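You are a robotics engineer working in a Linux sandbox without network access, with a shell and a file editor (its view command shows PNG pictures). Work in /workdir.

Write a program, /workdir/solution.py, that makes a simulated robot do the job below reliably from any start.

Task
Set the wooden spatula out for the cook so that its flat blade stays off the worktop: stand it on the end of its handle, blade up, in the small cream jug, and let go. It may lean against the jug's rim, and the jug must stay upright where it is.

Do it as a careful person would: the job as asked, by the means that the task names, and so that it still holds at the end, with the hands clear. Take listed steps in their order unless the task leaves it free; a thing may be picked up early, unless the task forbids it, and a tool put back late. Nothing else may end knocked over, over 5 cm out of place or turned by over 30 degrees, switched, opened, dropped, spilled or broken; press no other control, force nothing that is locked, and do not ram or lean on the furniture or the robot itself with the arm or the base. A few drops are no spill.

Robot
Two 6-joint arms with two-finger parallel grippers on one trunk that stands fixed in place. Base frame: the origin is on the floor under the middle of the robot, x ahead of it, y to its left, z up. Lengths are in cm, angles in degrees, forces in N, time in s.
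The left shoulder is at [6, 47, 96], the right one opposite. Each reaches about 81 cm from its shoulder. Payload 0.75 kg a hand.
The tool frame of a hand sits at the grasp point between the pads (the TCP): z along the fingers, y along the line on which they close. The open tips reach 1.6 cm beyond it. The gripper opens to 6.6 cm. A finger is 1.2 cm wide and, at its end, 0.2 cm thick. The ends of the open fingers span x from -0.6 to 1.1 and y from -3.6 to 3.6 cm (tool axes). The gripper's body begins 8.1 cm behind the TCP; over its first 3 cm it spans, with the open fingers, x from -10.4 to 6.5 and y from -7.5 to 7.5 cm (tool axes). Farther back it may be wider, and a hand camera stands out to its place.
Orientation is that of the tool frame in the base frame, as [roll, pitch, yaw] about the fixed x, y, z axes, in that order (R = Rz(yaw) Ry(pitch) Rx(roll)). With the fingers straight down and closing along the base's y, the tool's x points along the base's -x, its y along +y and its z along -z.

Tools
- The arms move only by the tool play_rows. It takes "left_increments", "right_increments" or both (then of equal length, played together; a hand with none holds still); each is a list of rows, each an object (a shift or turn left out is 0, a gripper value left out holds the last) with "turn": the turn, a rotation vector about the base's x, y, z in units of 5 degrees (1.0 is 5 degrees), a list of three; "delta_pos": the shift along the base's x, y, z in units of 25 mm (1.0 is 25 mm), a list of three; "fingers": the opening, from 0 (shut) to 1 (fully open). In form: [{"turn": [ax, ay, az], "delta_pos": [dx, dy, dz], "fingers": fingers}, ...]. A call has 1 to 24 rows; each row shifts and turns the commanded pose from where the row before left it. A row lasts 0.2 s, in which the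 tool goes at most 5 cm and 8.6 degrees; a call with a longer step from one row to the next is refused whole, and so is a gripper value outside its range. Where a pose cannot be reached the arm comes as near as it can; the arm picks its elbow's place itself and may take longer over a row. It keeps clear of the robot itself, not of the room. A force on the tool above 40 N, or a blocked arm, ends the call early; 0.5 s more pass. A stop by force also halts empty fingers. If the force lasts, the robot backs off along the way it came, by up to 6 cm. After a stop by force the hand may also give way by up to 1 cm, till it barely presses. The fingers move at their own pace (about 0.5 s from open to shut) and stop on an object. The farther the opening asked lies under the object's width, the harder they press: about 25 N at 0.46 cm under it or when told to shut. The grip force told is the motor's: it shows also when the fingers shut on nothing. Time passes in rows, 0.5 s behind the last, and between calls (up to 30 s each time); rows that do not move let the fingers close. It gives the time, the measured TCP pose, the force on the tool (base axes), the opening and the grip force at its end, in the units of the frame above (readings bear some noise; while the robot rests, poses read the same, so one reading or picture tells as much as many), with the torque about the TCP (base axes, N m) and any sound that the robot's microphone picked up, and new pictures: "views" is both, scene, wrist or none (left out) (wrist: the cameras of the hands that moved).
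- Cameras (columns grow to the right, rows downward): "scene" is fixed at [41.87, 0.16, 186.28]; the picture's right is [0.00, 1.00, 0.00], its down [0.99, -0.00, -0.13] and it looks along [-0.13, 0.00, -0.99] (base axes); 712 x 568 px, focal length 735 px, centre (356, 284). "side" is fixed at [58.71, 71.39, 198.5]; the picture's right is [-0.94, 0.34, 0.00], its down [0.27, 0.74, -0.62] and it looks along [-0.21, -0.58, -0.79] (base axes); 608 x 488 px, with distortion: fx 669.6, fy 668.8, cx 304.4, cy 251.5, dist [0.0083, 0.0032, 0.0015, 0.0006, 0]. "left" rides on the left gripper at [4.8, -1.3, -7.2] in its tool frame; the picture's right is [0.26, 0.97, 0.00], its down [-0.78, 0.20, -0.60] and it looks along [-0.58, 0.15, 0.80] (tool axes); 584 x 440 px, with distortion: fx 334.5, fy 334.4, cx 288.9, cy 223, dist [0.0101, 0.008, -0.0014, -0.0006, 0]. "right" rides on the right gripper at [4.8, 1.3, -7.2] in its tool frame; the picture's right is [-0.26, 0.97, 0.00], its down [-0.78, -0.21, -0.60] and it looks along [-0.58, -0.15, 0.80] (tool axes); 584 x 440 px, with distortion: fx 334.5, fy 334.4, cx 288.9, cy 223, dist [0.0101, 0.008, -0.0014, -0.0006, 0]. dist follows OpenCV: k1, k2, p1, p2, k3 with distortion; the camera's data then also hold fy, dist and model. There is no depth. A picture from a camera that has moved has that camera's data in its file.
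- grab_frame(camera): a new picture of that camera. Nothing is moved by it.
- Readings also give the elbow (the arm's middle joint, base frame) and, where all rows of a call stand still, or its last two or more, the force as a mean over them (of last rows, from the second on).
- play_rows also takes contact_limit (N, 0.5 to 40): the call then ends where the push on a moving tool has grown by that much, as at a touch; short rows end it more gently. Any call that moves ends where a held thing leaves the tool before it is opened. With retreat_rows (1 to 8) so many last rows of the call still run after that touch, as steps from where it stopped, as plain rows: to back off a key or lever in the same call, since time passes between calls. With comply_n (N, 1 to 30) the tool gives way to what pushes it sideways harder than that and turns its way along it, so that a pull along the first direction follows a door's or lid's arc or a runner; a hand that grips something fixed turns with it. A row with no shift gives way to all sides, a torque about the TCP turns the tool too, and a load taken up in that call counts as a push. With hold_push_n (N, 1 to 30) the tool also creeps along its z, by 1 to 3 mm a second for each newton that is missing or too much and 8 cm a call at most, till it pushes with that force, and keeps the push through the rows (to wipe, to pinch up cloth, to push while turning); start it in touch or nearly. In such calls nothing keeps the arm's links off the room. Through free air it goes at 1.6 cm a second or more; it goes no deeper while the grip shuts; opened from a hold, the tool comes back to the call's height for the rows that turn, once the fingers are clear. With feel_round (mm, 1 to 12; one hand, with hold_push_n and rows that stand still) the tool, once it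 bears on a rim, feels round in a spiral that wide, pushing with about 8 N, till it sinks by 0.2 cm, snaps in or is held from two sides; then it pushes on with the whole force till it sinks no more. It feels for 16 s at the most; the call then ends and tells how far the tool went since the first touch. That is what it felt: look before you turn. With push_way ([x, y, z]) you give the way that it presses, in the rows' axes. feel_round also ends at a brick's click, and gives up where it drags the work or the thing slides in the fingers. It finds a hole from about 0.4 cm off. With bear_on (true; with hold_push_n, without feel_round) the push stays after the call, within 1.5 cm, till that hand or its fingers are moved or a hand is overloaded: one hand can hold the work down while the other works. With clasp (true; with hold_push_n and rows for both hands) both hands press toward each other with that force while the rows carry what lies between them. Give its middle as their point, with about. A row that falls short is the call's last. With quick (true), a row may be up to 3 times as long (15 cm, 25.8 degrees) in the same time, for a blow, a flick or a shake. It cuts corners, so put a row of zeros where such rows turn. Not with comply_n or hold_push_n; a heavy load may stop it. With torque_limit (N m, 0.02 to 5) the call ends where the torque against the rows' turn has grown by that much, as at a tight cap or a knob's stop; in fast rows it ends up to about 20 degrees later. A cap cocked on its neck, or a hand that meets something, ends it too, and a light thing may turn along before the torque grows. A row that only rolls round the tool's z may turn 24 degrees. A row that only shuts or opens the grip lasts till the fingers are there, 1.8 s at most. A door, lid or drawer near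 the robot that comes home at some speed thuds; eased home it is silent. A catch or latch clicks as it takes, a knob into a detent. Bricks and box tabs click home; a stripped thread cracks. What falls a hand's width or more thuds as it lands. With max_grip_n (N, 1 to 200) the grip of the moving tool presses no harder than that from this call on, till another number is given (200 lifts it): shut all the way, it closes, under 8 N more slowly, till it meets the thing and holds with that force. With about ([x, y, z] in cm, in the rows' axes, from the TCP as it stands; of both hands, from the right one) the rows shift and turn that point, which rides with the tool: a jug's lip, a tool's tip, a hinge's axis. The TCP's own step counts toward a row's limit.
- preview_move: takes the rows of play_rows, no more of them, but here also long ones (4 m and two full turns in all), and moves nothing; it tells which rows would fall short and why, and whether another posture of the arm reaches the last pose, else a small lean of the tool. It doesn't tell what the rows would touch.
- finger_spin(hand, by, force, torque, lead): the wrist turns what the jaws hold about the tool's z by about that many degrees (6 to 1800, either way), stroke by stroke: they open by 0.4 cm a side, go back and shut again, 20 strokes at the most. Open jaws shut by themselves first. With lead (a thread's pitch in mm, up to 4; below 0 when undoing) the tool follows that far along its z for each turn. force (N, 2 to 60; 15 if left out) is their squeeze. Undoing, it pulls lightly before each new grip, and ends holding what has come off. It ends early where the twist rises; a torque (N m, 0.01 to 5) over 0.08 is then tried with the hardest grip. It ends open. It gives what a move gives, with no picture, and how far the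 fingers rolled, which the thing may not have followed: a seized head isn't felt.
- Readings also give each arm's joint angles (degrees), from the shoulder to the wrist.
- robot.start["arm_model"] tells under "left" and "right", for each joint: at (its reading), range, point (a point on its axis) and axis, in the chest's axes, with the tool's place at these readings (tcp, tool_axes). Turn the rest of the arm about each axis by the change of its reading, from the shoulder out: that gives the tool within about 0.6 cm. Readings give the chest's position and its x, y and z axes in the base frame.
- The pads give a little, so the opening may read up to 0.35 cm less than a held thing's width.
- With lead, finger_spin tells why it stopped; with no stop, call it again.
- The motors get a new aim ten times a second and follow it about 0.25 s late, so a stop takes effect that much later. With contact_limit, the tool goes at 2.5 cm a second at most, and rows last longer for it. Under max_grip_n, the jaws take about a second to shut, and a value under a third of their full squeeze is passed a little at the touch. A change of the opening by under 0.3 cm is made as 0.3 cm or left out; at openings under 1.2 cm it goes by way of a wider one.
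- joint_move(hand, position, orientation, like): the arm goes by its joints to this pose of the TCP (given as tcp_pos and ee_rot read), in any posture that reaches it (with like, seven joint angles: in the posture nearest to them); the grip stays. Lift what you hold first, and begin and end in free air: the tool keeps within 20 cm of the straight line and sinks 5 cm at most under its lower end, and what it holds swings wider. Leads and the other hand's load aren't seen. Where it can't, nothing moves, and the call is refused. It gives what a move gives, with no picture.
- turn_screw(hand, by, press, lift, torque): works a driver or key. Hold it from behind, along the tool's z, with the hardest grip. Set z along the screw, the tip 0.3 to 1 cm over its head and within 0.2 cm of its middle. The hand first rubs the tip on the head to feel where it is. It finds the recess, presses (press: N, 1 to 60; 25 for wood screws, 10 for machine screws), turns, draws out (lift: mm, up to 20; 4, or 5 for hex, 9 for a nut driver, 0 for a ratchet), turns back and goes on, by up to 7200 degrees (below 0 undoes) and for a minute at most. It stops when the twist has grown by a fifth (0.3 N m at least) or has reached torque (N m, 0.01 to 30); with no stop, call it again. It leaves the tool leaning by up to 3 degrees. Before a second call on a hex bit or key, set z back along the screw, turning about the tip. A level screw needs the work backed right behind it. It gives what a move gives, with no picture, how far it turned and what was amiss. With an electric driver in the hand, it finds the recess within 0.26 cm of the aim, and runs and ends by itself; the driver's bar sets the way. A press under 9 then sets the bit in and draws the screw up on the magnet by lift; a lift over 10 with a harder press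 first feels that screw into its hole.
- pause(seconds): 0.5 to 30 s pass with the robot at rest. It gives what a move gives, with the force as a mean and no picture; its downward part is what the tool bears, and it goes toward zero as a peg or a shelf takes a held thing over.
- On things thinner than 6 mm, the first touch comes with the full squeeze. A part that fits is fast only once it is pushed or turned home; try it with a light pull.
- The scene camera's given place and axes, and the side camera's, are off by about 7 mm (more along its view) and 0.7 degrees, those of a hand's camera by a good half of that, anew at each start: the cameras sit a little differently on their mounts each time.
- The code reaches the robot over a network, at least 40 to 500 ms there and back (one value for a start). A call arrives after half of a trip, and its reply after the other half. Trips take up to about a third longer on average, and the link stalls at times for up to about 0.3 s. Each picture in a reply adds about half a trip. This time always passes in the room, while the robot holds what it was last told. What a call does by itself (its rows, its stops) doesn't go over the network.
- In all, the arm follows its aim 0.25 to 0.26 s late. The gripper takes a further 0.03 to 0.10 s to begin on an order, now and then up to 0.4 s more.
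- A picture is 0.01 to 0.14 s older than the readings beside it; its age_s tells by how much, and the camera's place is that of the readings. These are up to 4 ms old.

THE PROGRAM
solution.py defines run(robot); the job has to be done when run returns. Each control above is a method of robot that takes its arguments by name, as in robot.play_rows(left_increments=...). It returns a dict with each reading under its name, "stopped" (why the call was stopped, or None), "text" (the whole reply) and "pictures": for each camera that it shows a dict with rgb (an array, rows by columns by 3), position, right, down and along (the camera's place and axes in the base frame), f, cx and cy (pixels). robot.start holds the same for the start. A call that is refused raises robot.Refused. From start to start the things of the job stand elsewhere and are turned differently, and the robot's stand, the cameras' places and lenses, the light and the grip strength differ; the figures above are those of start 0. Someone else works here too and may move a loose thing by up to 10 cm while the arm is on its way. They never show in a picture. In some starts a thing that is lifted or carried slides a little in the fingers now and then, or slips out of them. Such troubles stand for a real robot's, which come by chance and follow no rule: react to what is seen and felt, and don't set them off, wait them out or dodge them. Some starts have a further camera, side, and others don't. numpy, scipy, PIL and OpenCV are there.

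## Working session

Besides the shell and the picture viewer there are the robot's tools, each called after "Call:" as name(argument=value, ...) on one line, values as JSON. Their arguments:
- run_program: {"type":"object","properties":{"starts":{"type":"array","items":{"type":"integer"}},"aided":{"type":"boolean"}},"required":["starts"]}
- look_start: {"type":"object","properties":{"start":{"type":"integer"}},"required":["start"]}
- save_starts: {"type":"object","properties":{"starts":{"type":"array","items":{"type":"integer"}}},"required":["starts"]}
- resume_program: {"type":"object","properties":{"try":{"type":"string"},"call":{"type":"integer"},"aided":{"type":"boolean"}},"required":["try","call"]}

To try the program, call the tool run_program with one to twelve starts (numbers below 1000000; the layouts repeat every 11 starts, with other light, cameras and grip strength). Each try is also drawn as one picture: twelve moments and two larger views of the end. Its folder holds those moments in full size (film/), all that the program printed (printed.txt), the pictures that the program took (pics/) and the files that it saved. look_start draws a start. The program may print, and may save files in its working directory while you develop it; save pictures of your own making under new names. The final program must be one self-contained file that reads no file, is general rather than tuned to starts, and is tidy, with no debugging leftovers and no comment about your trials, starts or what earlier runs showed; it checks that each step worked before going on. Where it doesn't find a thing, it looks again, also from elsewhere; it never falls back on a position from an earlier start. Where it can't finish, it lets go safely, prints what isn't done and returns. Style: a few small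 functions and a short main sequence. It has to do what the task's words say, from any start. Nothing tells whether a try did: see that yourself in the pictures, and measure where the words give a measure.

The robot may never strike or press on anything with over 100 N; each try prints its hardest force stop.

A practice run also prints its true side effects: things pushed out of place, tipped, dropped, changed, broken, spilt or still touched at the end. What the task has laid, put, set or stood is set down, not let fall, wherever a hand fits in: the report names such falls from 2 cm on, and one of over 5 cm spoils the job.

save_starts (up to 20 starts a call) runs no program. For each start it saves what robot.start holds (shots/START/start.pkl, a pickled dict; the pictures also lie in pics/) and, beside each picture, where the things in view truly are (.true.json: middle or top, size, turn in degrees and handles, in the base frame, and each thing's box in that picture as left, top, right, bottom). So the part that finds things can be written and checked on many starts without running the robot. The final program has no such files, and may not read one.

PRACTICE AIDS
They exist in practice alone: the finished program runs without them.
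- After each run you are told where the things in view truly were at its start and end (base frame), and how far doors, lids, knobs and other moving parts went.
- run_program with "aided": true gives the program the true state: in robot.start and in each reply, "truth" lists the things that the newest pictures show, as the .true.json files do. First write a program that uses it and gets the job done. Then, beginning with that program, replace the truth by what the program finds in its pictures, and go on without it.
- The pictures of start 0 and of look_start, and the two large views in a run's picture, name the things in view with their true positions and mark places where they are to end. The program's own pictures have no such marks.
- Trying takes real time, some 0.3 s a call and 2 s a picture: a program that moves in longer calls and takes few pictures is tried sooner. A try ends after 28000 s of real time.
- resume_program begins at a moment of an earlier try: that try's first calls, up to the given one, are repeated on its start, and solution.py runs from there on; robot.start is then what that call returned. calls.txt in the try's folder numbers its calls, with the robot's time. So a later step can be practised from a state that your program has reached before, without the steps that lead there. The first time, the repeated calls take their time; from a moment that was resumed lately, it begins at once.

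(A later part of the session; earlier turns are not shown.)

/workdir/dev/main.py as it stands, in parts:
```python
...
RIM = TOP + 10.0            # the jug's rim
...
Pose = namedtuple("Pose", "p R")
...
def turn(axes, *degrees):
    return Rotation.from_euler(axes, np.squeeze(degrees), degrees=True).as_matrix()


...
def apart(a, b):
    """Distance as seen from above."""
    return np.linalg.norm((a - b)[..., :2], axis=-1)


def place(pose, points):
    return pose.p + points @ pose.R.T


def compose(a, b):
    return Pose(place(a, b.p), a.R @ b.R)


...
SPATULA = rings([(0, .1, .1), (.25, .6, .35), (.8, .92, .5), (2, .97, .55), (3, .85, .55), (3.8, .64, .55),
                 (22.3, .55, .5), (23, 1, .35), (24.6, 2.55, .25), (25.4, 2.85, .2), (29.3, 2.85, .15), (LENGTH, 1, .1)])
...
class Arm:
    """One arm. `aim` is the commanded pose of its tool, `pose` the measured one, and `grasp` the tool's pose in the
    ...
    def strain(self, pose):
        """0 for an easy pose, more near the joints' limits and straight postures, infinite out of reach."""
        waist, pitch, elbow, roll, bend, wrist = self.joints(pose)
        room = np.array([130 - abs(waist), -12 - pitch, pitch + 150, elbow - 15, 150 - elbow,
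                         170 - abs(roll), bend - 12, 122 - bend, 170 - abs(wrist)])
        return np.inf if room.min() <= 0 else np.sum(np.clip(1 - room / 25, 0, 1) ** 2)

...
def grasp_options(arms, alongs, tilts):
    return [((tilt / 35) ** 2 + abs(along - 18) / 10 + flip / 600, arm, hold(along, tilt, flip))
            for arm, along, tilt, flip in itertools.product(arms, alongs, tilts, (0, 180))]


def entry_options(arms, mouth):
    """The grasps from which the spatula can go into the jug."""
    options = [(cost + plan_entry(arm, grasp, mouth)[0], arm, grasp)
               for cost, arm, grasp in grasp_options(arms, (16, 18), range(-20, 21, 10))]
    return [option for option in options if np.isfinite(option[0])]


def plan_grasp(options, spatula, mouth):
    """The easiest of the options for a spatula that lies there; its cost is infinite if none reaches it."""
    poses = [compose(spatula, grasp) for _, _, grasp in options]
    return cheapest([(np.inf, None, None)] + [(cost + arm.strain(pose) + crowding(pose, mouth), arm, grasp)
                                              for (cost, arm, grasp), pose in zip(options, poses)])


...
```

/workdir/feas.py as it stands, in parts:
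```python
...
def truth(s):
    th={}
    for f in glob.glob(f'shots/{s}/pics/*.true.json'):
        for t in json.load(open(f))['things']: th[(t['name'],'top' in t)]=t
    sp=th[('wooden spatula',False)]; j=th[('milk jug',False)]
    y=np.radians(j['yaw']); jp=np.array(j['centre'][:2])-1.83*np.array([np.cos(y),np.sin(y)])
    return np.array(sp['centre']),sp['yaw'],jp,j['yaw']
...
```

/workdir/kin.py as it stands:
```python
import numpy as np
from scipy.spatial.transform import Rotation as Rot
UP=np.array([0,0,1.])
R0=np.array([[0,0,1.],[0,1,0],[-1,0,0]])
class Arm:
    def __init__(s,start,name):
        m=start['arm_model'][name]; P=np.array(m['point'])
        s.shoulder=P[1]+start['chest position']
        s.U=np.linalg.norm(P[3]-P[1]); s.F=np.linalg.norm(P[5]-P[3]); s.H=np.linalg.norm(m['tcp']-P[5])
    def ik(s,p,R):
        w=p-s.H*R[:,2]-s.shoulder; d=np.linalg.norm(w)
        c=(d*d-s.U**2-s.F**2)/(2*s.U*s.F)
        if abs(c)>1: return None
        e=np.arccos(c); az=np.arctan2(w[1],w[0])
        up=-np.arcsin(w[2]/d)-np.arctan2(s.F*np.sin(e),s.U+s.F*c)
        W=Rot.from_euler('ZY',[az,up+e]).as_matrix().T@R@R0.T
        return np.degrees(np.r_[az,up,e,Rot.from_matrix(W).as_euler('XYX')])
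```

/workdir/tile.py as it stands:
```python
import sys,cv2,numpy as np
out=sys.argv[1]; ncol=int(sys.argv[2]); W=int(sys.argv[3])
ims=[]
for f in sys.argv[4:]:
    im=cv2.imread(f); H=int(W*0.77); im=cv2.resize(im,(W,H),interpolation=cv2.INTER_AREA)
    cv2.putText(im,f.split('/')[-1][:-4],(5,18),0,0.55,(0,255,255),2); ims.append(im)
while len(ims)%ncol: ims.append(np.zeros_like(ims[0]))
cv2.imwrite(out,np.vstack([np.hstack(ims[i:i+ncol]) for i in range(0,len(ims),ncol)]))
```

```bash
cd /workdir && cat dev/debug.py; cat show.sh; ./show.sh 011_start113 | head -80
```

```text
# ---- development only
import pickle
np.set_printoptions(precision=2, suppress=True, linewidth=200)
LOG = []
TRUTH = {}


def debug(*a):
    print(*[round(float(x), 2) if isinstance(x, (float, np.floating)) else x for x in a])


def debug_move(arm, r):
    n = arm.name
    extra = [l for l in r['text'].splitlines() if 'sound' in l or 'heard' in l or 'thud' in l]
    print(f"      t={r['t']} {n[0]} p={arm.pose.p} err={(arm.pose.p-arm.aim.p).round(1)} gap={arm.gap} F={r[n+'_wrist_force']} q={np.round(r[n+'_joint angles']).astype(int)[[0,1,3,4,5,6]]} {r['stopped'] or ''} {extra or ''}")


def true_state():
    s, j = TRUTH.get('wooden spatula'), TRUTH.get('milk jug')
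    if not (s and j):
        return None
    c = np.array(s['centre']); a = unit(c - np.array(s['handles'][0]))
    return c - 14.85 * a, a, np.r_[(np.array(j['centre']) - 1.83 * turn('Z', j['yaw'])[:, 0])[:2], RIM]


def debug_truth(arm, offset, axis):
    t = true_state()
    if t:
        debug('   TRUE offset', t[0] - t[2], 'error', offset - (t[0] - t[2]), 'axis error', np.degrees(axis - t[1]))


class Spy:
    def __init__(self, robot):
        self.robot, self.start, self.Refused = robot, robot.start, robot.Refused
        LOG.append(('start', robot.start))

    def note(self, r):
        for t in r.get('truth', []):
            if 'centre' in t and t['name'] in ('wooden spatula', 'milk jug'):
                old = TRUTH.get(t['name'])
                if not old or np.abs(np.array(old['centre']) - t['centre']).max() > 0.25:
                    print('   TRUTH', t['name'], t['centre'], t['yaw'], t['tilt'])
                TRUTH[t['name']] = t
        return r

    def grab_frame(self, camera):
        import inspect
        r = self.note(self.robot.grab_frame(camera=camera))
        LOG.append(([f.function for f in inspect.stack()[1:6]], r))
        return r

    def __getattr__(self, name):
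        def call(**kw):
            r = self.note(getattr(self.robot, name)(**kw))
            LOG.append((name, r))
            return r
        return call


real_run = run


def run(robot):
    try:
        real_run(Spy(robot))
    finally:
        pickle.dump(LOG, open('log.pkl', 'wb'))
        print('.' * 1500)
#!/bin/bash
# show.sh run... : the log without the moves
for r in "$@"; do echo "== $r"; grep -v '^      t=.* $\|^\.\.\.\|TRUTH wood\|support\|^   handle\|^   jug' runs/$r/printed.txt | cut -c1-150; done
== 011_start113
plan 0.43 left [18.18  0.    1.03] [61.01 20.28 92.85] -167.36 [ 45.66  -2.11 102.3 ]
   wrist 3 0.45 [0.8  1.01 0.  ] -0.75
   wrist 1.5 0.26 [0.59 6.66 0.  ] 6.0
Setback: the spatula is not where it was seen
plan inf None None [60.81 15.53 92.85] -159.71 [ 45.68  -2.17 102.3 ]
   wrist 3 0.54 [-0.34  0.66 -0.  ] 0.0
Setback: the spatula is not where it was seen
plan inf None None [60.63 15.76 92.85] -159.55 [ 45.66  -2.26 102.3 ]
   wrist 3 0.54 [-0.41  0.96  0.  ] -0.75
Setback: the spatula is not where it was seen
plan inf None None [60.65 15.66 92.85] -159.84 [ 45.64  -2.19 102.3 ]
   wrist 3 0.55 [-0.42  0.9   0.  ] 0.0
Setback: the spatula is not where it was seen
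plan inf None None [60.63 15.75 92.85] -159.56 [ 45.69  -2.23 102.3 ]
   wrist 3 0.54 [-0.41  0.96  0.  ] -0.75
Setback: the spatula is not where it was seen
plan inf None None [60.65 15.68 92.85] -159.83 [ 45.67  -2.26 102.3 ]
   wrist 3 0.55 [-0.42  0.9   0.  ] 0.0
Setback: the spatula is not where it was seen
plan inf None None [60.61 15.69 92.85] -159.65 [ 45.65  -2.26 102.3 ]
   wrist 3 0.54 [-0.41  0.9   0.  ] 0.0
Setback: the spatula is not where it was seen
plan inf None None [60.63 15.62 92.85] -159.86 [ 45.68  -2.22 102.3 ]
   wrist 3 0.55 [-0.42  0.9   0.  ] 0.0
Setback: the spatula is not where it was seen
plan inf None None [60.63 15.65 92.85] -159.91 [ 45.68  -2.22 102.3 ]
   wrist 3 0.54 [-0.6   0.97  0.  ] 0.0
Setback: the spatula is not where it was seen
plan inf None None [60.58 15.67 92.85] -159.85 [ 45.72  -2.22 102.3 ]
   wrist 3 0.55 [-0.42  0.9   0.  ] 0.0
Setback: the spatula is not where it was seen
plan inf None None [60.82 15.52 92.85] -159.66 [ 45.64  -2.21 102.3 ]
   wrist 3 0.54 [-0.23  0.83  0.  ] 0.0
Setback: the spatula is not where it was seen
plan inf None None [60.65 15.68 92.85] -159.83 [ 45.65  -2.19 102.3 ]
   wrist 3 0.55 [-0.42  0.9   0.  ] 0.0
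Setback: the spatula is not where it was seen
plan inf None None [60.65 15.67 92.85] -159.84 [ 45.67  -2.23 102.3 ]
   wrist 3 0.55 [-0.16  1.02  0.  ] 0.0
Setback: the spatula is not where it was seen
plan inf None None [60.66 15.7  92.85] -159.83 [ 45.74  -2.19 102.3 ]
   wrist 3 0.55 [-0.42  0.9   0.  ] 0.0
Setback: the spatula is not where it was seen
plan inf None None [60.82 15.56 92.85] -159.62 [ 45.69  -2.28 102.3 ]
   wrist 3 0.55 [-0.08  0.78  0.  ] 0.0
Setback: the spatula is not where it was seen
plan inf None None [60.66 15.72 92.85] -159.82 [ 45.64  -2.11 102.3 ]
   wrist 3 0.55 [-0.22  0.99  0.  ] 0.0
Setback: the spatula is not where it was seen
Not done: the spatula does not stand in the jug.
```

```bash
cd /workdir && head -60 runs/011_start113/printed.txt | cut -c1-200; sed -n 322,345p dev/main.py; ls runs/011_start113
```

```text
      t=1.0 l p=[ 30.86  17.51 115.17] err=[-0.  0.  0.] gap=6.59 F=[0.9, -1.6, 0.5] q=[ 50   9  60   0 111  50]  
      t=4.8 l p=[ 28.53  38.01 116.42] err=[-0.4  0.2  0.8] gap=6.59 F=[0.4, 0.2, 8.3] q=[  6 -22  94  20 106 -45]  
      t=5.8 r p=[ 27.35  -9.62 111.69] err=[-0. -0. -0.] gap=6.59 F=[-1.4, -1.2, -1.6] q=[ 60  17  56   0 108  60]  
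      t=9.8 r p=[ 28.82 -38.09 116.35] err=[-0.1 -0.3  0.9] gap=6.59 F=[0.1, 1.9, 7.2] q=[  6 -21  94  20 106 -45]  
   support 1.29 [(0.8, [[60.2, 19.7, 92.8], [31.3, 12.7, 92.8]]), (0.43, [[63.8, 24.6, 92.8], [34.8, 18.0, 92.8]]), (0.69, [[60.6, 19.8, 92.8], [31.5, 14.0, 92.8]])]
   support 1.11 [(0.69, [45.1, -3.2, 102.3]), (0.54, [46.8, 0.6, 102.3]), (0.45, [45.7, -4.5, 102.3]), (0.58, [45.2, -2.6, 102.3])]
plan 0.43 left [18.18  0.    1.03] [61.01 20.28 92.85] -167.36 [ 45.66  -2.11 102.3 ]
      t=35.7 l p=[ 28.67  38.01 116.13] err=[-0.3  0.2  0.5] gap=6.59 F=[-2.2, -0.2, -0.4] q=[  6 -22  94  20 105 -45]  
      t=36.8 l p=[ 28.68  38.01 116.13] err=[-0.3  0.2  0.5] gap=6.59 F=[-2.4, -0.4, -0.2] q=[  6 -22  94  20 105 -45]  
      t=42.6 l p=[ 42.24  17.26 105.68] err=[-0.4  0.4  0.2] gap=6.59 F=[-9.0, 10.2, -3.5] q=[  43   10   81   -9   72 -122]  
      t=43.6 l p=[ 42.5   16.95 103.73] err=[-0.4  0.3  0.2] gap=6.59 F=[-9.0, 9.1, -3.4] q=[  43   12   81   -9   72 -122]  
   wrist 3 0.45 [0.8  1.01 0.  ] -0.75
      t=46.4 l p=[42.54 15.65 97.2 ] err=[-0.2  0.5  0.1] gap=6.59 F=[-12.9, 14.9, -6.0] q=[  44   20   80   -9   72 -122]  
   wrist 1.5 0.26 [0.59 6.66 0.  ] 6.0
Setback: the spatula is not where it was seen
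      t=49.9 l p=[ 41.2   16.68 109.21] err=[ 0.1 -0.  -1.6] gap=6.59 F=[6.4, -6.4, 1.0] q=[  44    6   79   -9   73 -122]  
      t=55.6 l p=[ 28.18  38.05 117.  ] err=[-0.3  0.2  0.8] gap=6.59 F=[1.1, -1.5, 5.2] q=[  6 -23  94  20 105 -45]  
      t=56.6 l p=[ 28.72  38.   116.34] err=[-0.2  0.2  0.7] gap=6.59 F=[-0.8, -0.1, 5.1] q=[  6 -22  94  20 105 -45]  
      t=57.7 r p=[ 28.97 -38.12 116.02] err=[ 0.  -0.3  0.6] gap=6.59 F=[-1.7, 0.5, -0.2] q=[  6 -21  94  20 106 -45]  
      t=59.1 r p=[ 28.86 -38.1  116.17] err=[-0.1 -0.3  0.8] gap=6.59 F=[0.0, -1.3, 2.6] q=[  6 -21  94  20 106 -45]  
   support 1.15 [(0.78, [[60.3, 15.0, 92.8], [32.6, 4.5, 92.8]]), (0.62, [[61.0, 15.3, 92.8], [32.9, 5.9, 92.8]])]
   support 1.13 [(0.69, [45.1, -3.2, 102.3]), (0.54, [46.8, 0.6, 102.3]), (0.44, [45.5, -4.5, 102.3]), (0.57, [45.2, -2.6, 102.3])]
plan inf None None [60.81 15.53 92.85] -159.71 [ 45.68  -2.17 102.3 ]
      t=84.8 l p=[ 28.74  37.95 116.06] err=[-0.2  0.2  0.5] gap=6.59 F=[-1.9, 0.7, -0.9] q=[  6 -21  94  20 105 -45]  
      t=85.9 l p=[ 28.74  37.95 116.06] err=[-0.2  0.2  0.5] gap=6.59 F=[-2.4, 0.5, 0.2] q=[  6 -21  94  20 105 -45]  
      t=91.5 l p=[ 51.09  12.56 102.45] err=[ 0.   0.2 -0.9] gap=6.59 F=[11.9, -9.4, 4.8] q=[  37   49   20    0  105 -122]  
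   wrist 3 0.54 [-0.34  0.66 -0.  ] 0.0
Setback: the spatula is not where it was seen
      t=94.3 l p=[ 50.29  12.98 108.44] err=[ 0.4 -0.2 -2.3] gap=6.59 F=[5.1, -4.3, -4.5] q=[  38   45   15    0  107 -122]  
      t=100.1 l p=[ 30.11  37.48 117.12] err=[0.6 0.1 0.2] gap=6.59 F=[11.3, -2.7, 10.3] q=[  8 -19  90  19 105 -48]  
      t=101.5 l p=[ 28.7   38.01 116.44] err=[-0.2  0.2  0.8] gap=6.59 F=[1.5, -0.8, 6.7] q=[  6 -22  94  20 106 -45]  
      t=102.5 r p=[ 28.89 -38.07 115.82] err=[-0.  -0.3  0.4] gap=6.59 F=[-0.7, 0.1, 1.6] q=[  6 -21  94  20 105 -45]  
      t=104.0 r p=[ 28.85 -38.11 115.89] err=[-0.1 -0.3  0.5] gap=6.59 F=[-5.9, -2.2, -3.7] q=[  6 -21  94  20 105 -45]  
   support 1.04 [(0.78, [[60.3, 15.0, 92.8], [32.6, 4.5, 92.8]]), (0.62, [[61.0, 15.5, 92.8], [32.9, 5.7, 92.8]])]
   support 1.12 [(0.69, [45.1, -3.2, 102.3]), (0.52, [46.8, 0.5, 102.3]), (0.43, [45.7, -4.5, 102.3]), (0.57, [45.2, -2.6, 102.3])]
plan inf None None [60.63 15.76 92.85] -159.55 [ 45.66  -2.26 102.3 ]
      t=128.8 l p=[ 28.71  38.04 116.13] err=[-0.2  0.2  0.5] gap=6.59 F=[-1.9, -1.7, 0.0] q=[  6 -21  94  20 106 -45]  
      t=129.8 l p=[ 28.71  38.04 116.13] err=[-0.2  0.2  0.5] gap=6.59 F=[-1.3, 0.6, -1.2] q=[  6 -21  94  20 106 -45]  
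      t=135.6 l p=[ 50.8   12.87 103.82] err=[-0.1  0.3  0.2] gap=6.59 F=[-13.6, 10.9, -5.7] q=[  37   45   24    0  103 -122]  
   wrist 3 0.54 [-0.41  0.96  0.  ] -0.75
Setback: the spatula is not where it was seen
      t=138.3 l p=[ 49.97  13.43 109.54] err=[ 0.2 -0.  -1.4] gap=6.59 F=[-7.5, 6.7, -9.6] q=[  37   42   20    0  105 -122]  
      t=144.1 l p=[ 29.78  37.44 117.07] err=[ 0.5 -0.   0.1] gap=6.59 F=[12.0, -2.2, 10.5] q=[  8 -20  91  19 105 -48]  
      t=145.5 l p=[ 28.67  38.01 116.42] err=[-0.3  0.2  0.8] gap=6.59 F=[0.7, -1.3, 5.3] q=[  6 -22  94  20 105 -45]  
      t=146.5 r p=[ 29.03 -38.06 115.85] err=[ 0.1 -0.2  0.4] gap=6.59 F=[-2.3, 0.4, -1.6] q=[  6 -21  94  20 105 -45]  
      t=148.0 r p=[ 28.88 -38.12 116.01] err=[-0.1 -0.3  0.6] gap=6.59 F=[-1.9, 2.4, 0.6] q=[  6 -21  94  20 105 -45]  
   support 1.03 [(0.78, [[60.3, 15.0, 92.8], [32.6, 4.5, 92.8]]), (0.62, [[61.0, 15.3, 92.8], [32.9, 5.9, 92.8]])]
   support 1.14 [(0.69, [45.1, -3.2, 102.3]), (0.53, [46.8, 0.7, 102.3]), (0.44, [45.5, -4.5, 102.3]), (0.59, [45.1, -2.6, 102.3])]
plan inf None None [60.65 15.66 92.85] -159.84 [ 45.64  -2.19 102.3 ]
      t=172.2 l p=[ 28.7   37.99 116.14] err=[-0.2  0.2  0.5] gap=6.59 F=[-1.6, 0.7, 0.2] q=[  6 -21  94  20 106 -45]  
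      t=173.2 l p=[ 28.7   37.99 116.14] err=[-0.2  0.2  0.5] gap=6.59 F=[-1.5, 0.8, -1.0] q=[  6 -21  94  20 106 -45]  
      t=178.8 l p=[ 50.72  12.73 103.97] err=[-0.2  0.2  0.4] gap=6.59 F=[3.3, -2.1, 5.9] q=[  37   46   22    0  104 -122]  
   wrist 3 0.55 [-0.42  0.9   0.  ] 0.0
Setback: the spatula is not where it was seen
      t=181.6 l p=[ 49.98  13.13 108.75] err=[ 0.3 -0.3 -2.2] gap=6.59 F=[-2.0, 2.4, -8.5] q=[  38   42   20    0  105 -122]  
      t=187.4 l p=[ 29.66  37.55 117.03] err=[0.4 0.1 0.1] gap=6.59 F=[12.4, -3.2, 10.5] q=[  8 -20  91  19 105 -48]  
      t=188.8 l p=[ 28.73  38.07 116.32] err=[-0.2  0.3  0.7] gap=6.59 F=[0.7, -1.1, 7.4] q=[  6 -22  94  20 105 -45]  
      t=189.9 r p=[ 28.93 -38.15 115.85] err=[-0.  -0.3  0.4] gap=6.59 F=[-1.7, -0.1, -0.2] q=[  6 -21  94  20 105 -46]  
      t=191.3 r p=[ 28.77 -38.14 115.99] err=[-0.2 -0.3  0.6] gap=6.59 F=[-6.6, -1.5, -5.7] q=[  6 -21  94  20 106 -45]  
   support 1.04 [(0.79, [[60.3, 15.0, 92.8], [32.6, 4.5, 92.8]]), (0.62, [[61.0, 15.5, 92.8], [32.9, 5.7, 92.8]])]

    def cleared(self, q, height, mouth=None):
        """The posture, raised until hand and load are above that height and folded until they are off the jug."""
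        points = np.r_[HAND, place(inverse(self.grasp), SPATULA_ENDS)] if self.grasp else HAND
        while q[1] > -150:
            now = place(self.pose_at(q), points)
            if now[:, 2].min() < height:
                q = q + [0, -0.25, 0, 0, 0, 0]
            elif mouth is not None and apart(now, mouth).min() < 16:
                q = q + [0, -0.5, 0.5, 0, 0, 0]
            else:
                break
        return q

    def travel(self, goal, height=0, around=None):
        """Go over the things on the worktop (and around a jug) to the goal, or to that height above it.

        The move ends downward: the shoulder lags far more when it rises."""
        q = self.cleared(self.joints(goal), height)
        way = [self.cleared(w, TRAVEL_Z, around) for w in np.linspace(self.joints(self.aim), q, 16)]
        way[-1][1] = min(way[-1][1], q[1] - 7)
        self.swing([self.cleared(self.joints(self.aim), TRAVEL_Z)])
        self.swing(way + [q])

calls.txt
film
film.png
log.pkl
pics
printed.txt
solution.py
```

```bash
cd /workdir && for r in 110 111 112 114 115 116 117 118 119 120; do echo "== $r"; grep -E '^plan|Setback|Done|Giving|Not done|   spot' runs/011_start$r/printed.txt | cut -c1-150; grep -E '^      t=' runs/011_start$r/printed.txt | tail -1 | cut -c1-20; done
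```

```text
== 110
plan 0.35 left [18.    0.    1.05] [56.66 26.83 92.85] -145.2 [ 37.28 -12.19 102.3 ]
Setback: the spatula slipped out of the fingers
plan 0.35 left [18.    0.    1.05] [57.11 28.64 92.85] -140.41 [ 37.18 -12.14 102.3 ]
Setback: the spatula slipped out of the fingers
plan 0.35 left [18.    0.    1.05] [53.05 30.84 92.85] -137.92 [ 37.21 -12.08 102.3 ]
Done: the spatula stands in the jug.
      t=247.0 r p=[ 
== 111
plan 0.34 left [18.18  0.    1.03] [49.23  4.75 92.85] 99.57 [ 50.13  -4.96 102.3 ]
Done: the spatula stands in the jug.
      t=154.6 r p=[ 
== 112
plan 0.37 left [18.    0.    1.05] [36.55 11.25 92.85] 50.3 [ 39.19  -4.75 102.3 ]
Setback: the spatula is not where it was seen
plan 0.37 left [18.    0.    1.05] [36.41 16.59 92.85] 52.6 [ 39.11  -4.78 102.3 ]
Done: the spatula stands in the jug.
      t=177.3 r p=[ 
== 114
plan 0.64 left [18.18  0.    1.03] [39.54 34.91 92.85] -99.25 [ 48.28 -15.04 102.3 ]
Done: the spatula stands in the jug.
      t=123.9 r p=[ 
== 115
plan 0.57 left [18.18  0.    1.03] [49.47 42.2  92.85] -99.6 [ 51.03 -11.03 102.3 ]
Done: the spatula stands in the jug.
      t=124.7 r p=[ 
== 116
plan 0.72 left [18.18  0.    1.03] [42.99 24.67 92.85] -102.55 [ 36.68 -12.4  102.3 ]
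Done: the spatula stands in the jug.
      t=143.9 r p=[ 
== 117
plan 0.36 left [18.    0.    1.05] [49.43  4.47 92.85] 88.93 [ 49.07  -3.31 102.3 ]
Done: the spatula stands in the jug.
      t=166.4 r p=[ 
== 118
plan 0.36 left [18.    0.    1.05] [49.56 11.25 92.85] 114.5 [ 47.77  -4.02 102.3 ]
Done: the spatula stands in the jug.
      t=149.4 r p=[ 
== 119
plan 0.44 left [18.    0.    1.05] [34.59 26.79 92.85] -67.18 [ 48.7  -10.46 102.3 ]
Setback: the spatula is not where it was seen
plan 1.11 left [17.82  0.    1.03] [41.56 23.11 92.85] -60.03 [ 48.68 -10.49 102.3 ]
Done: the spatula stands in the jug.
      t=177.8 r p=[ 
== 120
plan inf None None [53.17 25.16 92.85] -93.2 [ 40.62 -20.08 102.3 ]
   spot (np.float64(0.7186533647179676), Pose(p=array([54.58, 38.62, 92.85]), R=array([[-0.17,  0.98,  0.  ],
Setback: the spatula slipped out of the fingers
plan inf None None [54.33 24.55 92.85] -99.62 [ 41.03 -19.36 102.3 ]
   spot (np.float64(0.7205905118924616), Pose(p=array([54.58, 38.62, 92.85]), R=array([[-0.17,  0.98,  0.  ],
Setback: the spatula slipped out of the fingers
plan inf None None [53.05 23.98 92.85] -96.0 [ 41.02 -19.38 102.3 ]
   spot (np.float64(0.7192191663875189), Pose(p=array([54.58, 38.62, 92.85]), R=array([[-0.17,  0.98,  0.  ],
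plan 0.64 left [18.18  0.    1.03] [54.63 38.84 92.85] -99.52 [ 41.13 -19.11 102.3 ]
Done: the spatula stands in the jug.
      t=332.4 r p=[ 
```

View /workdir/runs/011_start113/film.png

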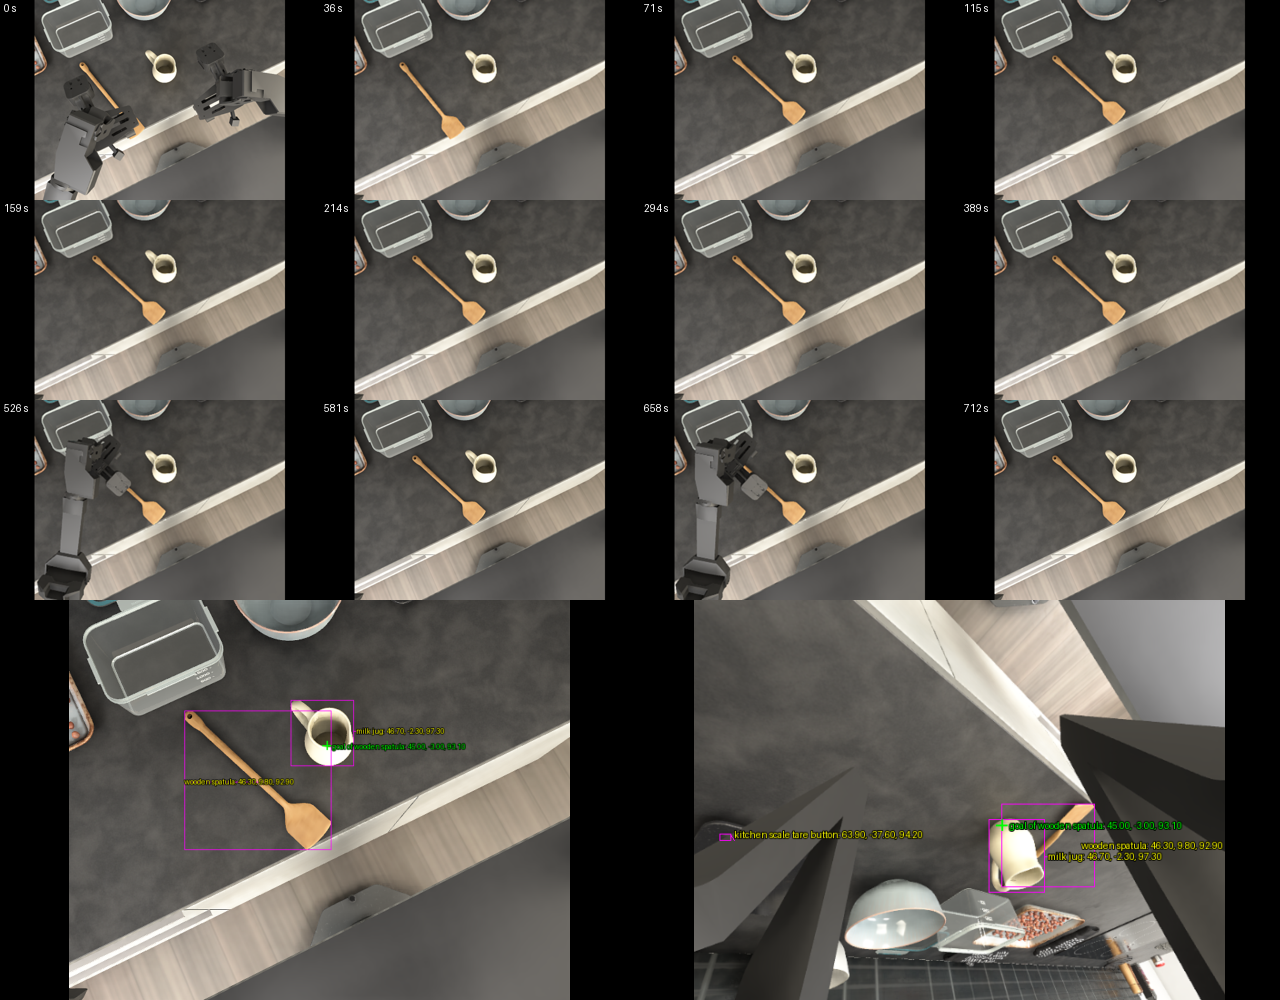

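```bash
cd /workdir && cat dev/tplan.py; cat feas.py | head -30; ls runs | tr '\n' ' '
```

```text
import sys,pickle,time; sys.path[:0]=['/workdir']
from solution import *
from feas import truth
class Rb: pass
for st in range(11):
    rb=Rb(); rb.start=pickle.load(open(f'shots/{st}/start.pkl','rb'))
    l=Arm(rb,'left'); arms=l,l.other
    c,yaw,jp,_=truth(st); S=turn('Z',yaw); sp=Pose(c-14.85*S[:,0],S); mouth=np.r_[jp,RIM]
    t=time.time(); cost,arm,g=plan_grasp(entry_options(arms,mouth),sp,mouth); t=time.time()-t
    print(st,round(cost,2),arm and arm.name,g and (g.p, round(np.degrees(np.arcsin(-g.R[0,2])))),round(t,1))
    if np.isfinite(cost):
        c,stance=plan_entry(arm,g,mouth); p=compose(standing(mouth,*stance),g)
        print('   ',np.round(stance),arm.joints(compose(sp,g)).round(),arm.joints(p).round())
        plan_views(arm.other,p,mouth)
import pickle,json,glob,numpy as np,warnings
from kin import *
def truth(s):
    th={}
    for f in glob.glob(f'shots/{s}/pics/*.true.json'):
        for t in json.load(open(f))['things']: th[(t['name'],'top' in t)]=t
    sp=th[('wooden spatula',False)]; j=th[('milk jug',False)]
    y=np.radians(j['yaw']); jp=np.array(j['centre'][:2])-1.83*np.array([np.cos(y),np.sin(y)])
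    return np.array(sp['centre']),sp['yaw'],jp,j['yaw']
if __name__=='__main__':
  d=pickle.load(open('shots/0/start.pkl','rb'))
  arms={n:Arm(d,n) for n in('left','right')}
  for n,a in arms.items():
    print(a.U,a.F,a.H,a.ik(np.array(d[n+'_tcp_pos']),Rot.from_euler('xyz',d[n+'_ee_rot'],degrees=True).as_matrix()),d[n+'_joint angles'])
  def Rin(th,s):
    t=np.radians(th); z=np.array([-np.sin(t),0,-np.cos(t)]); x=s*np.array([np.cos(t),0,-np.sin(t)])
    return np.c_[x,np.cross(z,x),z]
  for st in range(11):
    c,yaw,jp,_=truth(st)
    S=Rot.from_euler('z',yaw,degrees=True).as_matrix()
    print(st,c,yaw,jp.round(1))
    for n,arm in arms.items():
      for L in (15,18):
        row=[]
        for th in (-30,-20,-10,0,10,20,30):
            Ri=Rin(th,1); off=np.array([L,0,0])-1.1*Ri[:,2]
            q=arm.ik(c-14.85*S[:,0]+S@off+[0,0,3],S@Ri)
            best=-1
            r=jp-arm.shoulder[:2]; az=np.degrees(np.arctan2(r[1],r[0]))
            for lean in (10,):
002_start3 003_start0 003_start1 003_start2 003_start4 005_start0 005_start1 005_start2 005_start3 006_start3 007_start1 007_start4 008_start1 008_start10 008_start4 008_start5 008_start6 009_start10 010_start10 011_start110 011_start111 011_start112 011_start113 011_start114 011_start115 011_start116 011_start117 011_start118 011_start119 011_start120 
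```

```bash
cd /workdir && ls runs/011_start111/pics | head -40; python3 tile.py v/g.png 2 700 $(ls runs/011_start111/pics/*right.png | tail -7 | head -4)
```

```text
000_left.json
000_left.png
000_right.json
000_right.png
000_scene.json
000_scene.png
000_side.json
000_side.png
006_scene.json
006_scene.png
007_right.json
007_right.png
008_left.json
008_left.png
010_side.json
010_side.png
018_left.json
018_left.png
021_left.json
021_left.png
043_right.json
043_right.png
047_right.json
047_right.png
051_right.json
051_right.png
055_right.json
055_right.png
082_right.json
082_right.png
086_right.json
086_right.png
090_right.json
090_right.png
094_right.json
094_right.png
```

View /workdir/v/g.png

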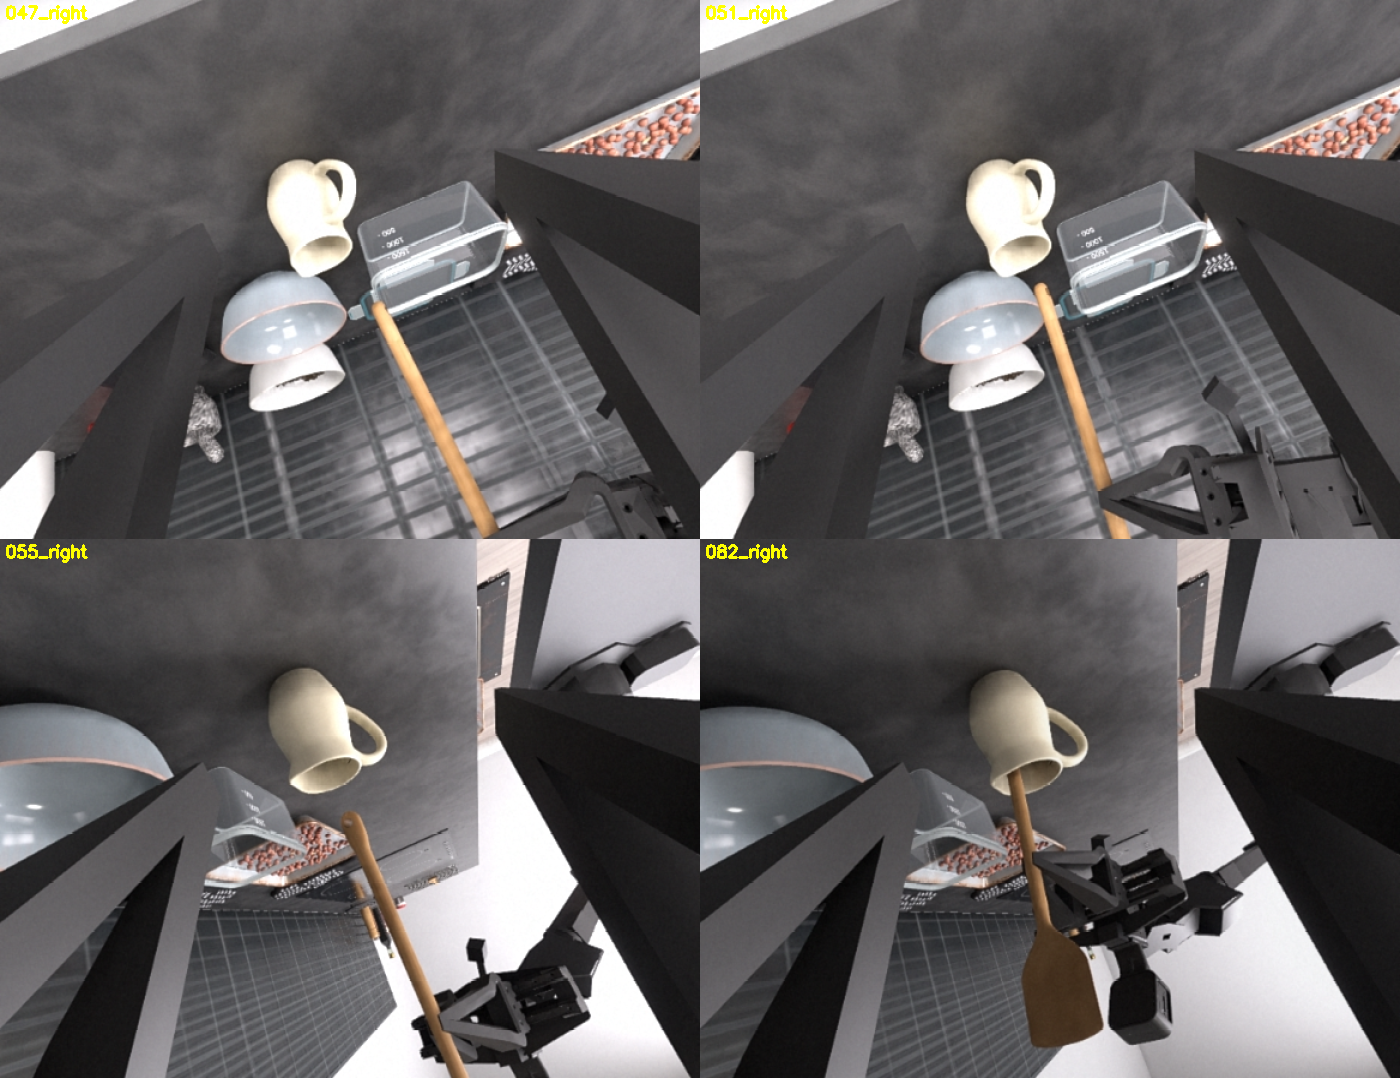

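```bash
cd /workdir && cat > dev/tcover.py <<'EOF'
import sys,pickle,time,collections; sys.path[:0]=['/workdir']
import solution
from solution import *
solution.debug=lambda *a:None
from feas import truth
class Rb: pass
rng=np.random.default_rng(0)
tot=collections.Counter()
for st in range(11):
    rb=Rb(); rb.start=pickle.load(open(f'shots/{st}/start.pkl','rb'))
    l=Arm(rb,'left'); arms=l,l.other
    c,yaw,jp,_=truth(st); mouth=np.r_[jp,RIM]
    direct=entry_options(arms,mouth); relay=grasp_options(arms, range(10, 21, 2), range(-30, 31, 10))
    n=collections.Counter()
    while sum(n.values())<60:
        a=rng.uniform(0,2*np.pi); d=rng.uniform(4,10); S=turn('Z',yaw+rng.uniform(-12,12))
        sp=Pose(c+d*np.array([np.cos(a),np.sin(a),0])-14.85*S[:,0],S)
        pts=place(sp,SPATULA.reshape(-1,3))
        if pts[:,0].min()<29 or pts[:,0].max()>64 or apart(pts,mouth).min()<5.5: continue
        cost,arm,g=plan_grasp(direct,sp,mouth); kind='direct'
        if not cost<3: cost,arm,g=plan_grasp(relay,sp,mouth); kind='relay'
        if arm is None: kind='none'
        else:
            p=compose(sp,g)
            if any(np.isinf(arm.strain(Pose(p.p+e,p.R))) for e in 1.5*np.array([[1,0,0],[-1,0,0],[0,1,0],[0,-1,0],[.7,-.7,0],[.7,.7,0]])): kind+='-marginal'
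        n[kind]+=1
    print(st,c.round(),yaw,jp.round(),dict(n)); tot+=n
print(tot)
EOF
cat dev/main.py dev/debug.py > solution.py; time python3 dev/tcover.py
```

```text
0 [44. 18. 93.] -143.0 [ 37. -12.] {'direct': 59, 'relay-marginal': 1}
1 [48. 19. 93.] 99.0 [51. -6.] {'direct': 60}
2 [46. 25. 93.] 51.0 [39. -4.] {'direct': 60}
3 [45. 16. 93.] -166.0 [45. -3.] {'relay-marginal': 10, 'direct': 31, 'relay': 10, 'none': 9}
4 [39. 21. 93.] -99.0 [ 49. -15.] {'direct': 60}
5 [47. 27. 93.] -101.0 [ 51. -12.] {'direct': 60}
6 [40.  9. 93.] -102.0 [ 37. -13.] {'direct': 50, 'direct-marginal': 7, 'relay-marginal': 1, 'relay': 2}
7 [50. 18. 93.] 89.0 [49. -4.] {'direct': 59, 'direct-marginal': 1}
8 [43. 26. 93.] 115.0 [47. -5.] {'direct': 60}
9 [40. 13. 93.] -68.0 [ 48. -11.] {'direct': 58, 'direct-marginal': 2}
10 [52. 12. 93.] -94.0 [ 40. -19.] {'relay-marginal': 13, 'direct': 23, 'relay': 15, 'direct-marginal': 8, 'none': 1}
Counter({'direct': 580, 'relay': 27, 'relay-marginal': 25, 'direct-marginal': 18, 'none': 10})
real	0m21.300s
user	0m21.210s
sys	0m0.185s
```

```bash
cd /workdir && python3 - <<'EOF'
import json,glob,pickle
for s in (0,3,4,10):
    th={}
    for f in glob.glob(f'shots/{s}/pics/*.true.json'):
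        for t in json.load(open(f))['things']: th[t['name']]=t
    print(s)
    for n,t in th.items(): print('  ',n,t.get('centre',t.get('top')),t.get('size'),t.get('yaw'))
d=pickle.load(open('shots/0/start.pkl','rb')); print(d['arm_model']['left']['range'])
EOF
```

```text
0
   wooden spatula [44.4, 17.8, 92.9] [29.7, 5.7, 1.1] -143.0
   milk jug [37.9, -13.7, 97.3] [11.5, 7.5, 10.0] -57.0
3
   wooden spatula [45.4, 16.2, 92.9] [29.7, 5.7, 1.1] -166.0
   milk jug [46.7, -2.3, 97.3] [11.5, 7.5, 10.0] 21.0
4
   wooden spatula [38.6, 20.9, 92.9] [29.7, 5.7, 1.1] -99.0
   milk jug [47.6, -13.6, 97.3] [11.5, 7.5, 10.0] 123.0
   clear clip box [64.0, 2.3, 96.9] [19.7, 14.3, 9.2] -90.0
   grey-blue bowl [65.0, -20.7, 96.5] [18.0, 17.5, 8.3] -90.0
10
   wooden spatula [52.2, 12.1, 92.9] [29.7, 5.7, 1.1] -94.0
   milk jug [39.0, -17.5, 97.3] [11.5, 7.5, 10.0] 142.0
   hob three zone key [43.9, 96.0, 92.9] None None
   hob two zone key [43.9, 100.0, 92.9] None None
   oven function knob [33.9, 83.7, 74.9] None None
   hob one zone key [43.9, 104.0, 92.9] None None
[[-175.0, 175.0], [-104.0, 70.0], [0.0, 0.0], [2.0, 178.0], [-175.0, 175.0], [-105.0, 126.0], [-175.0, 175.0]]
```

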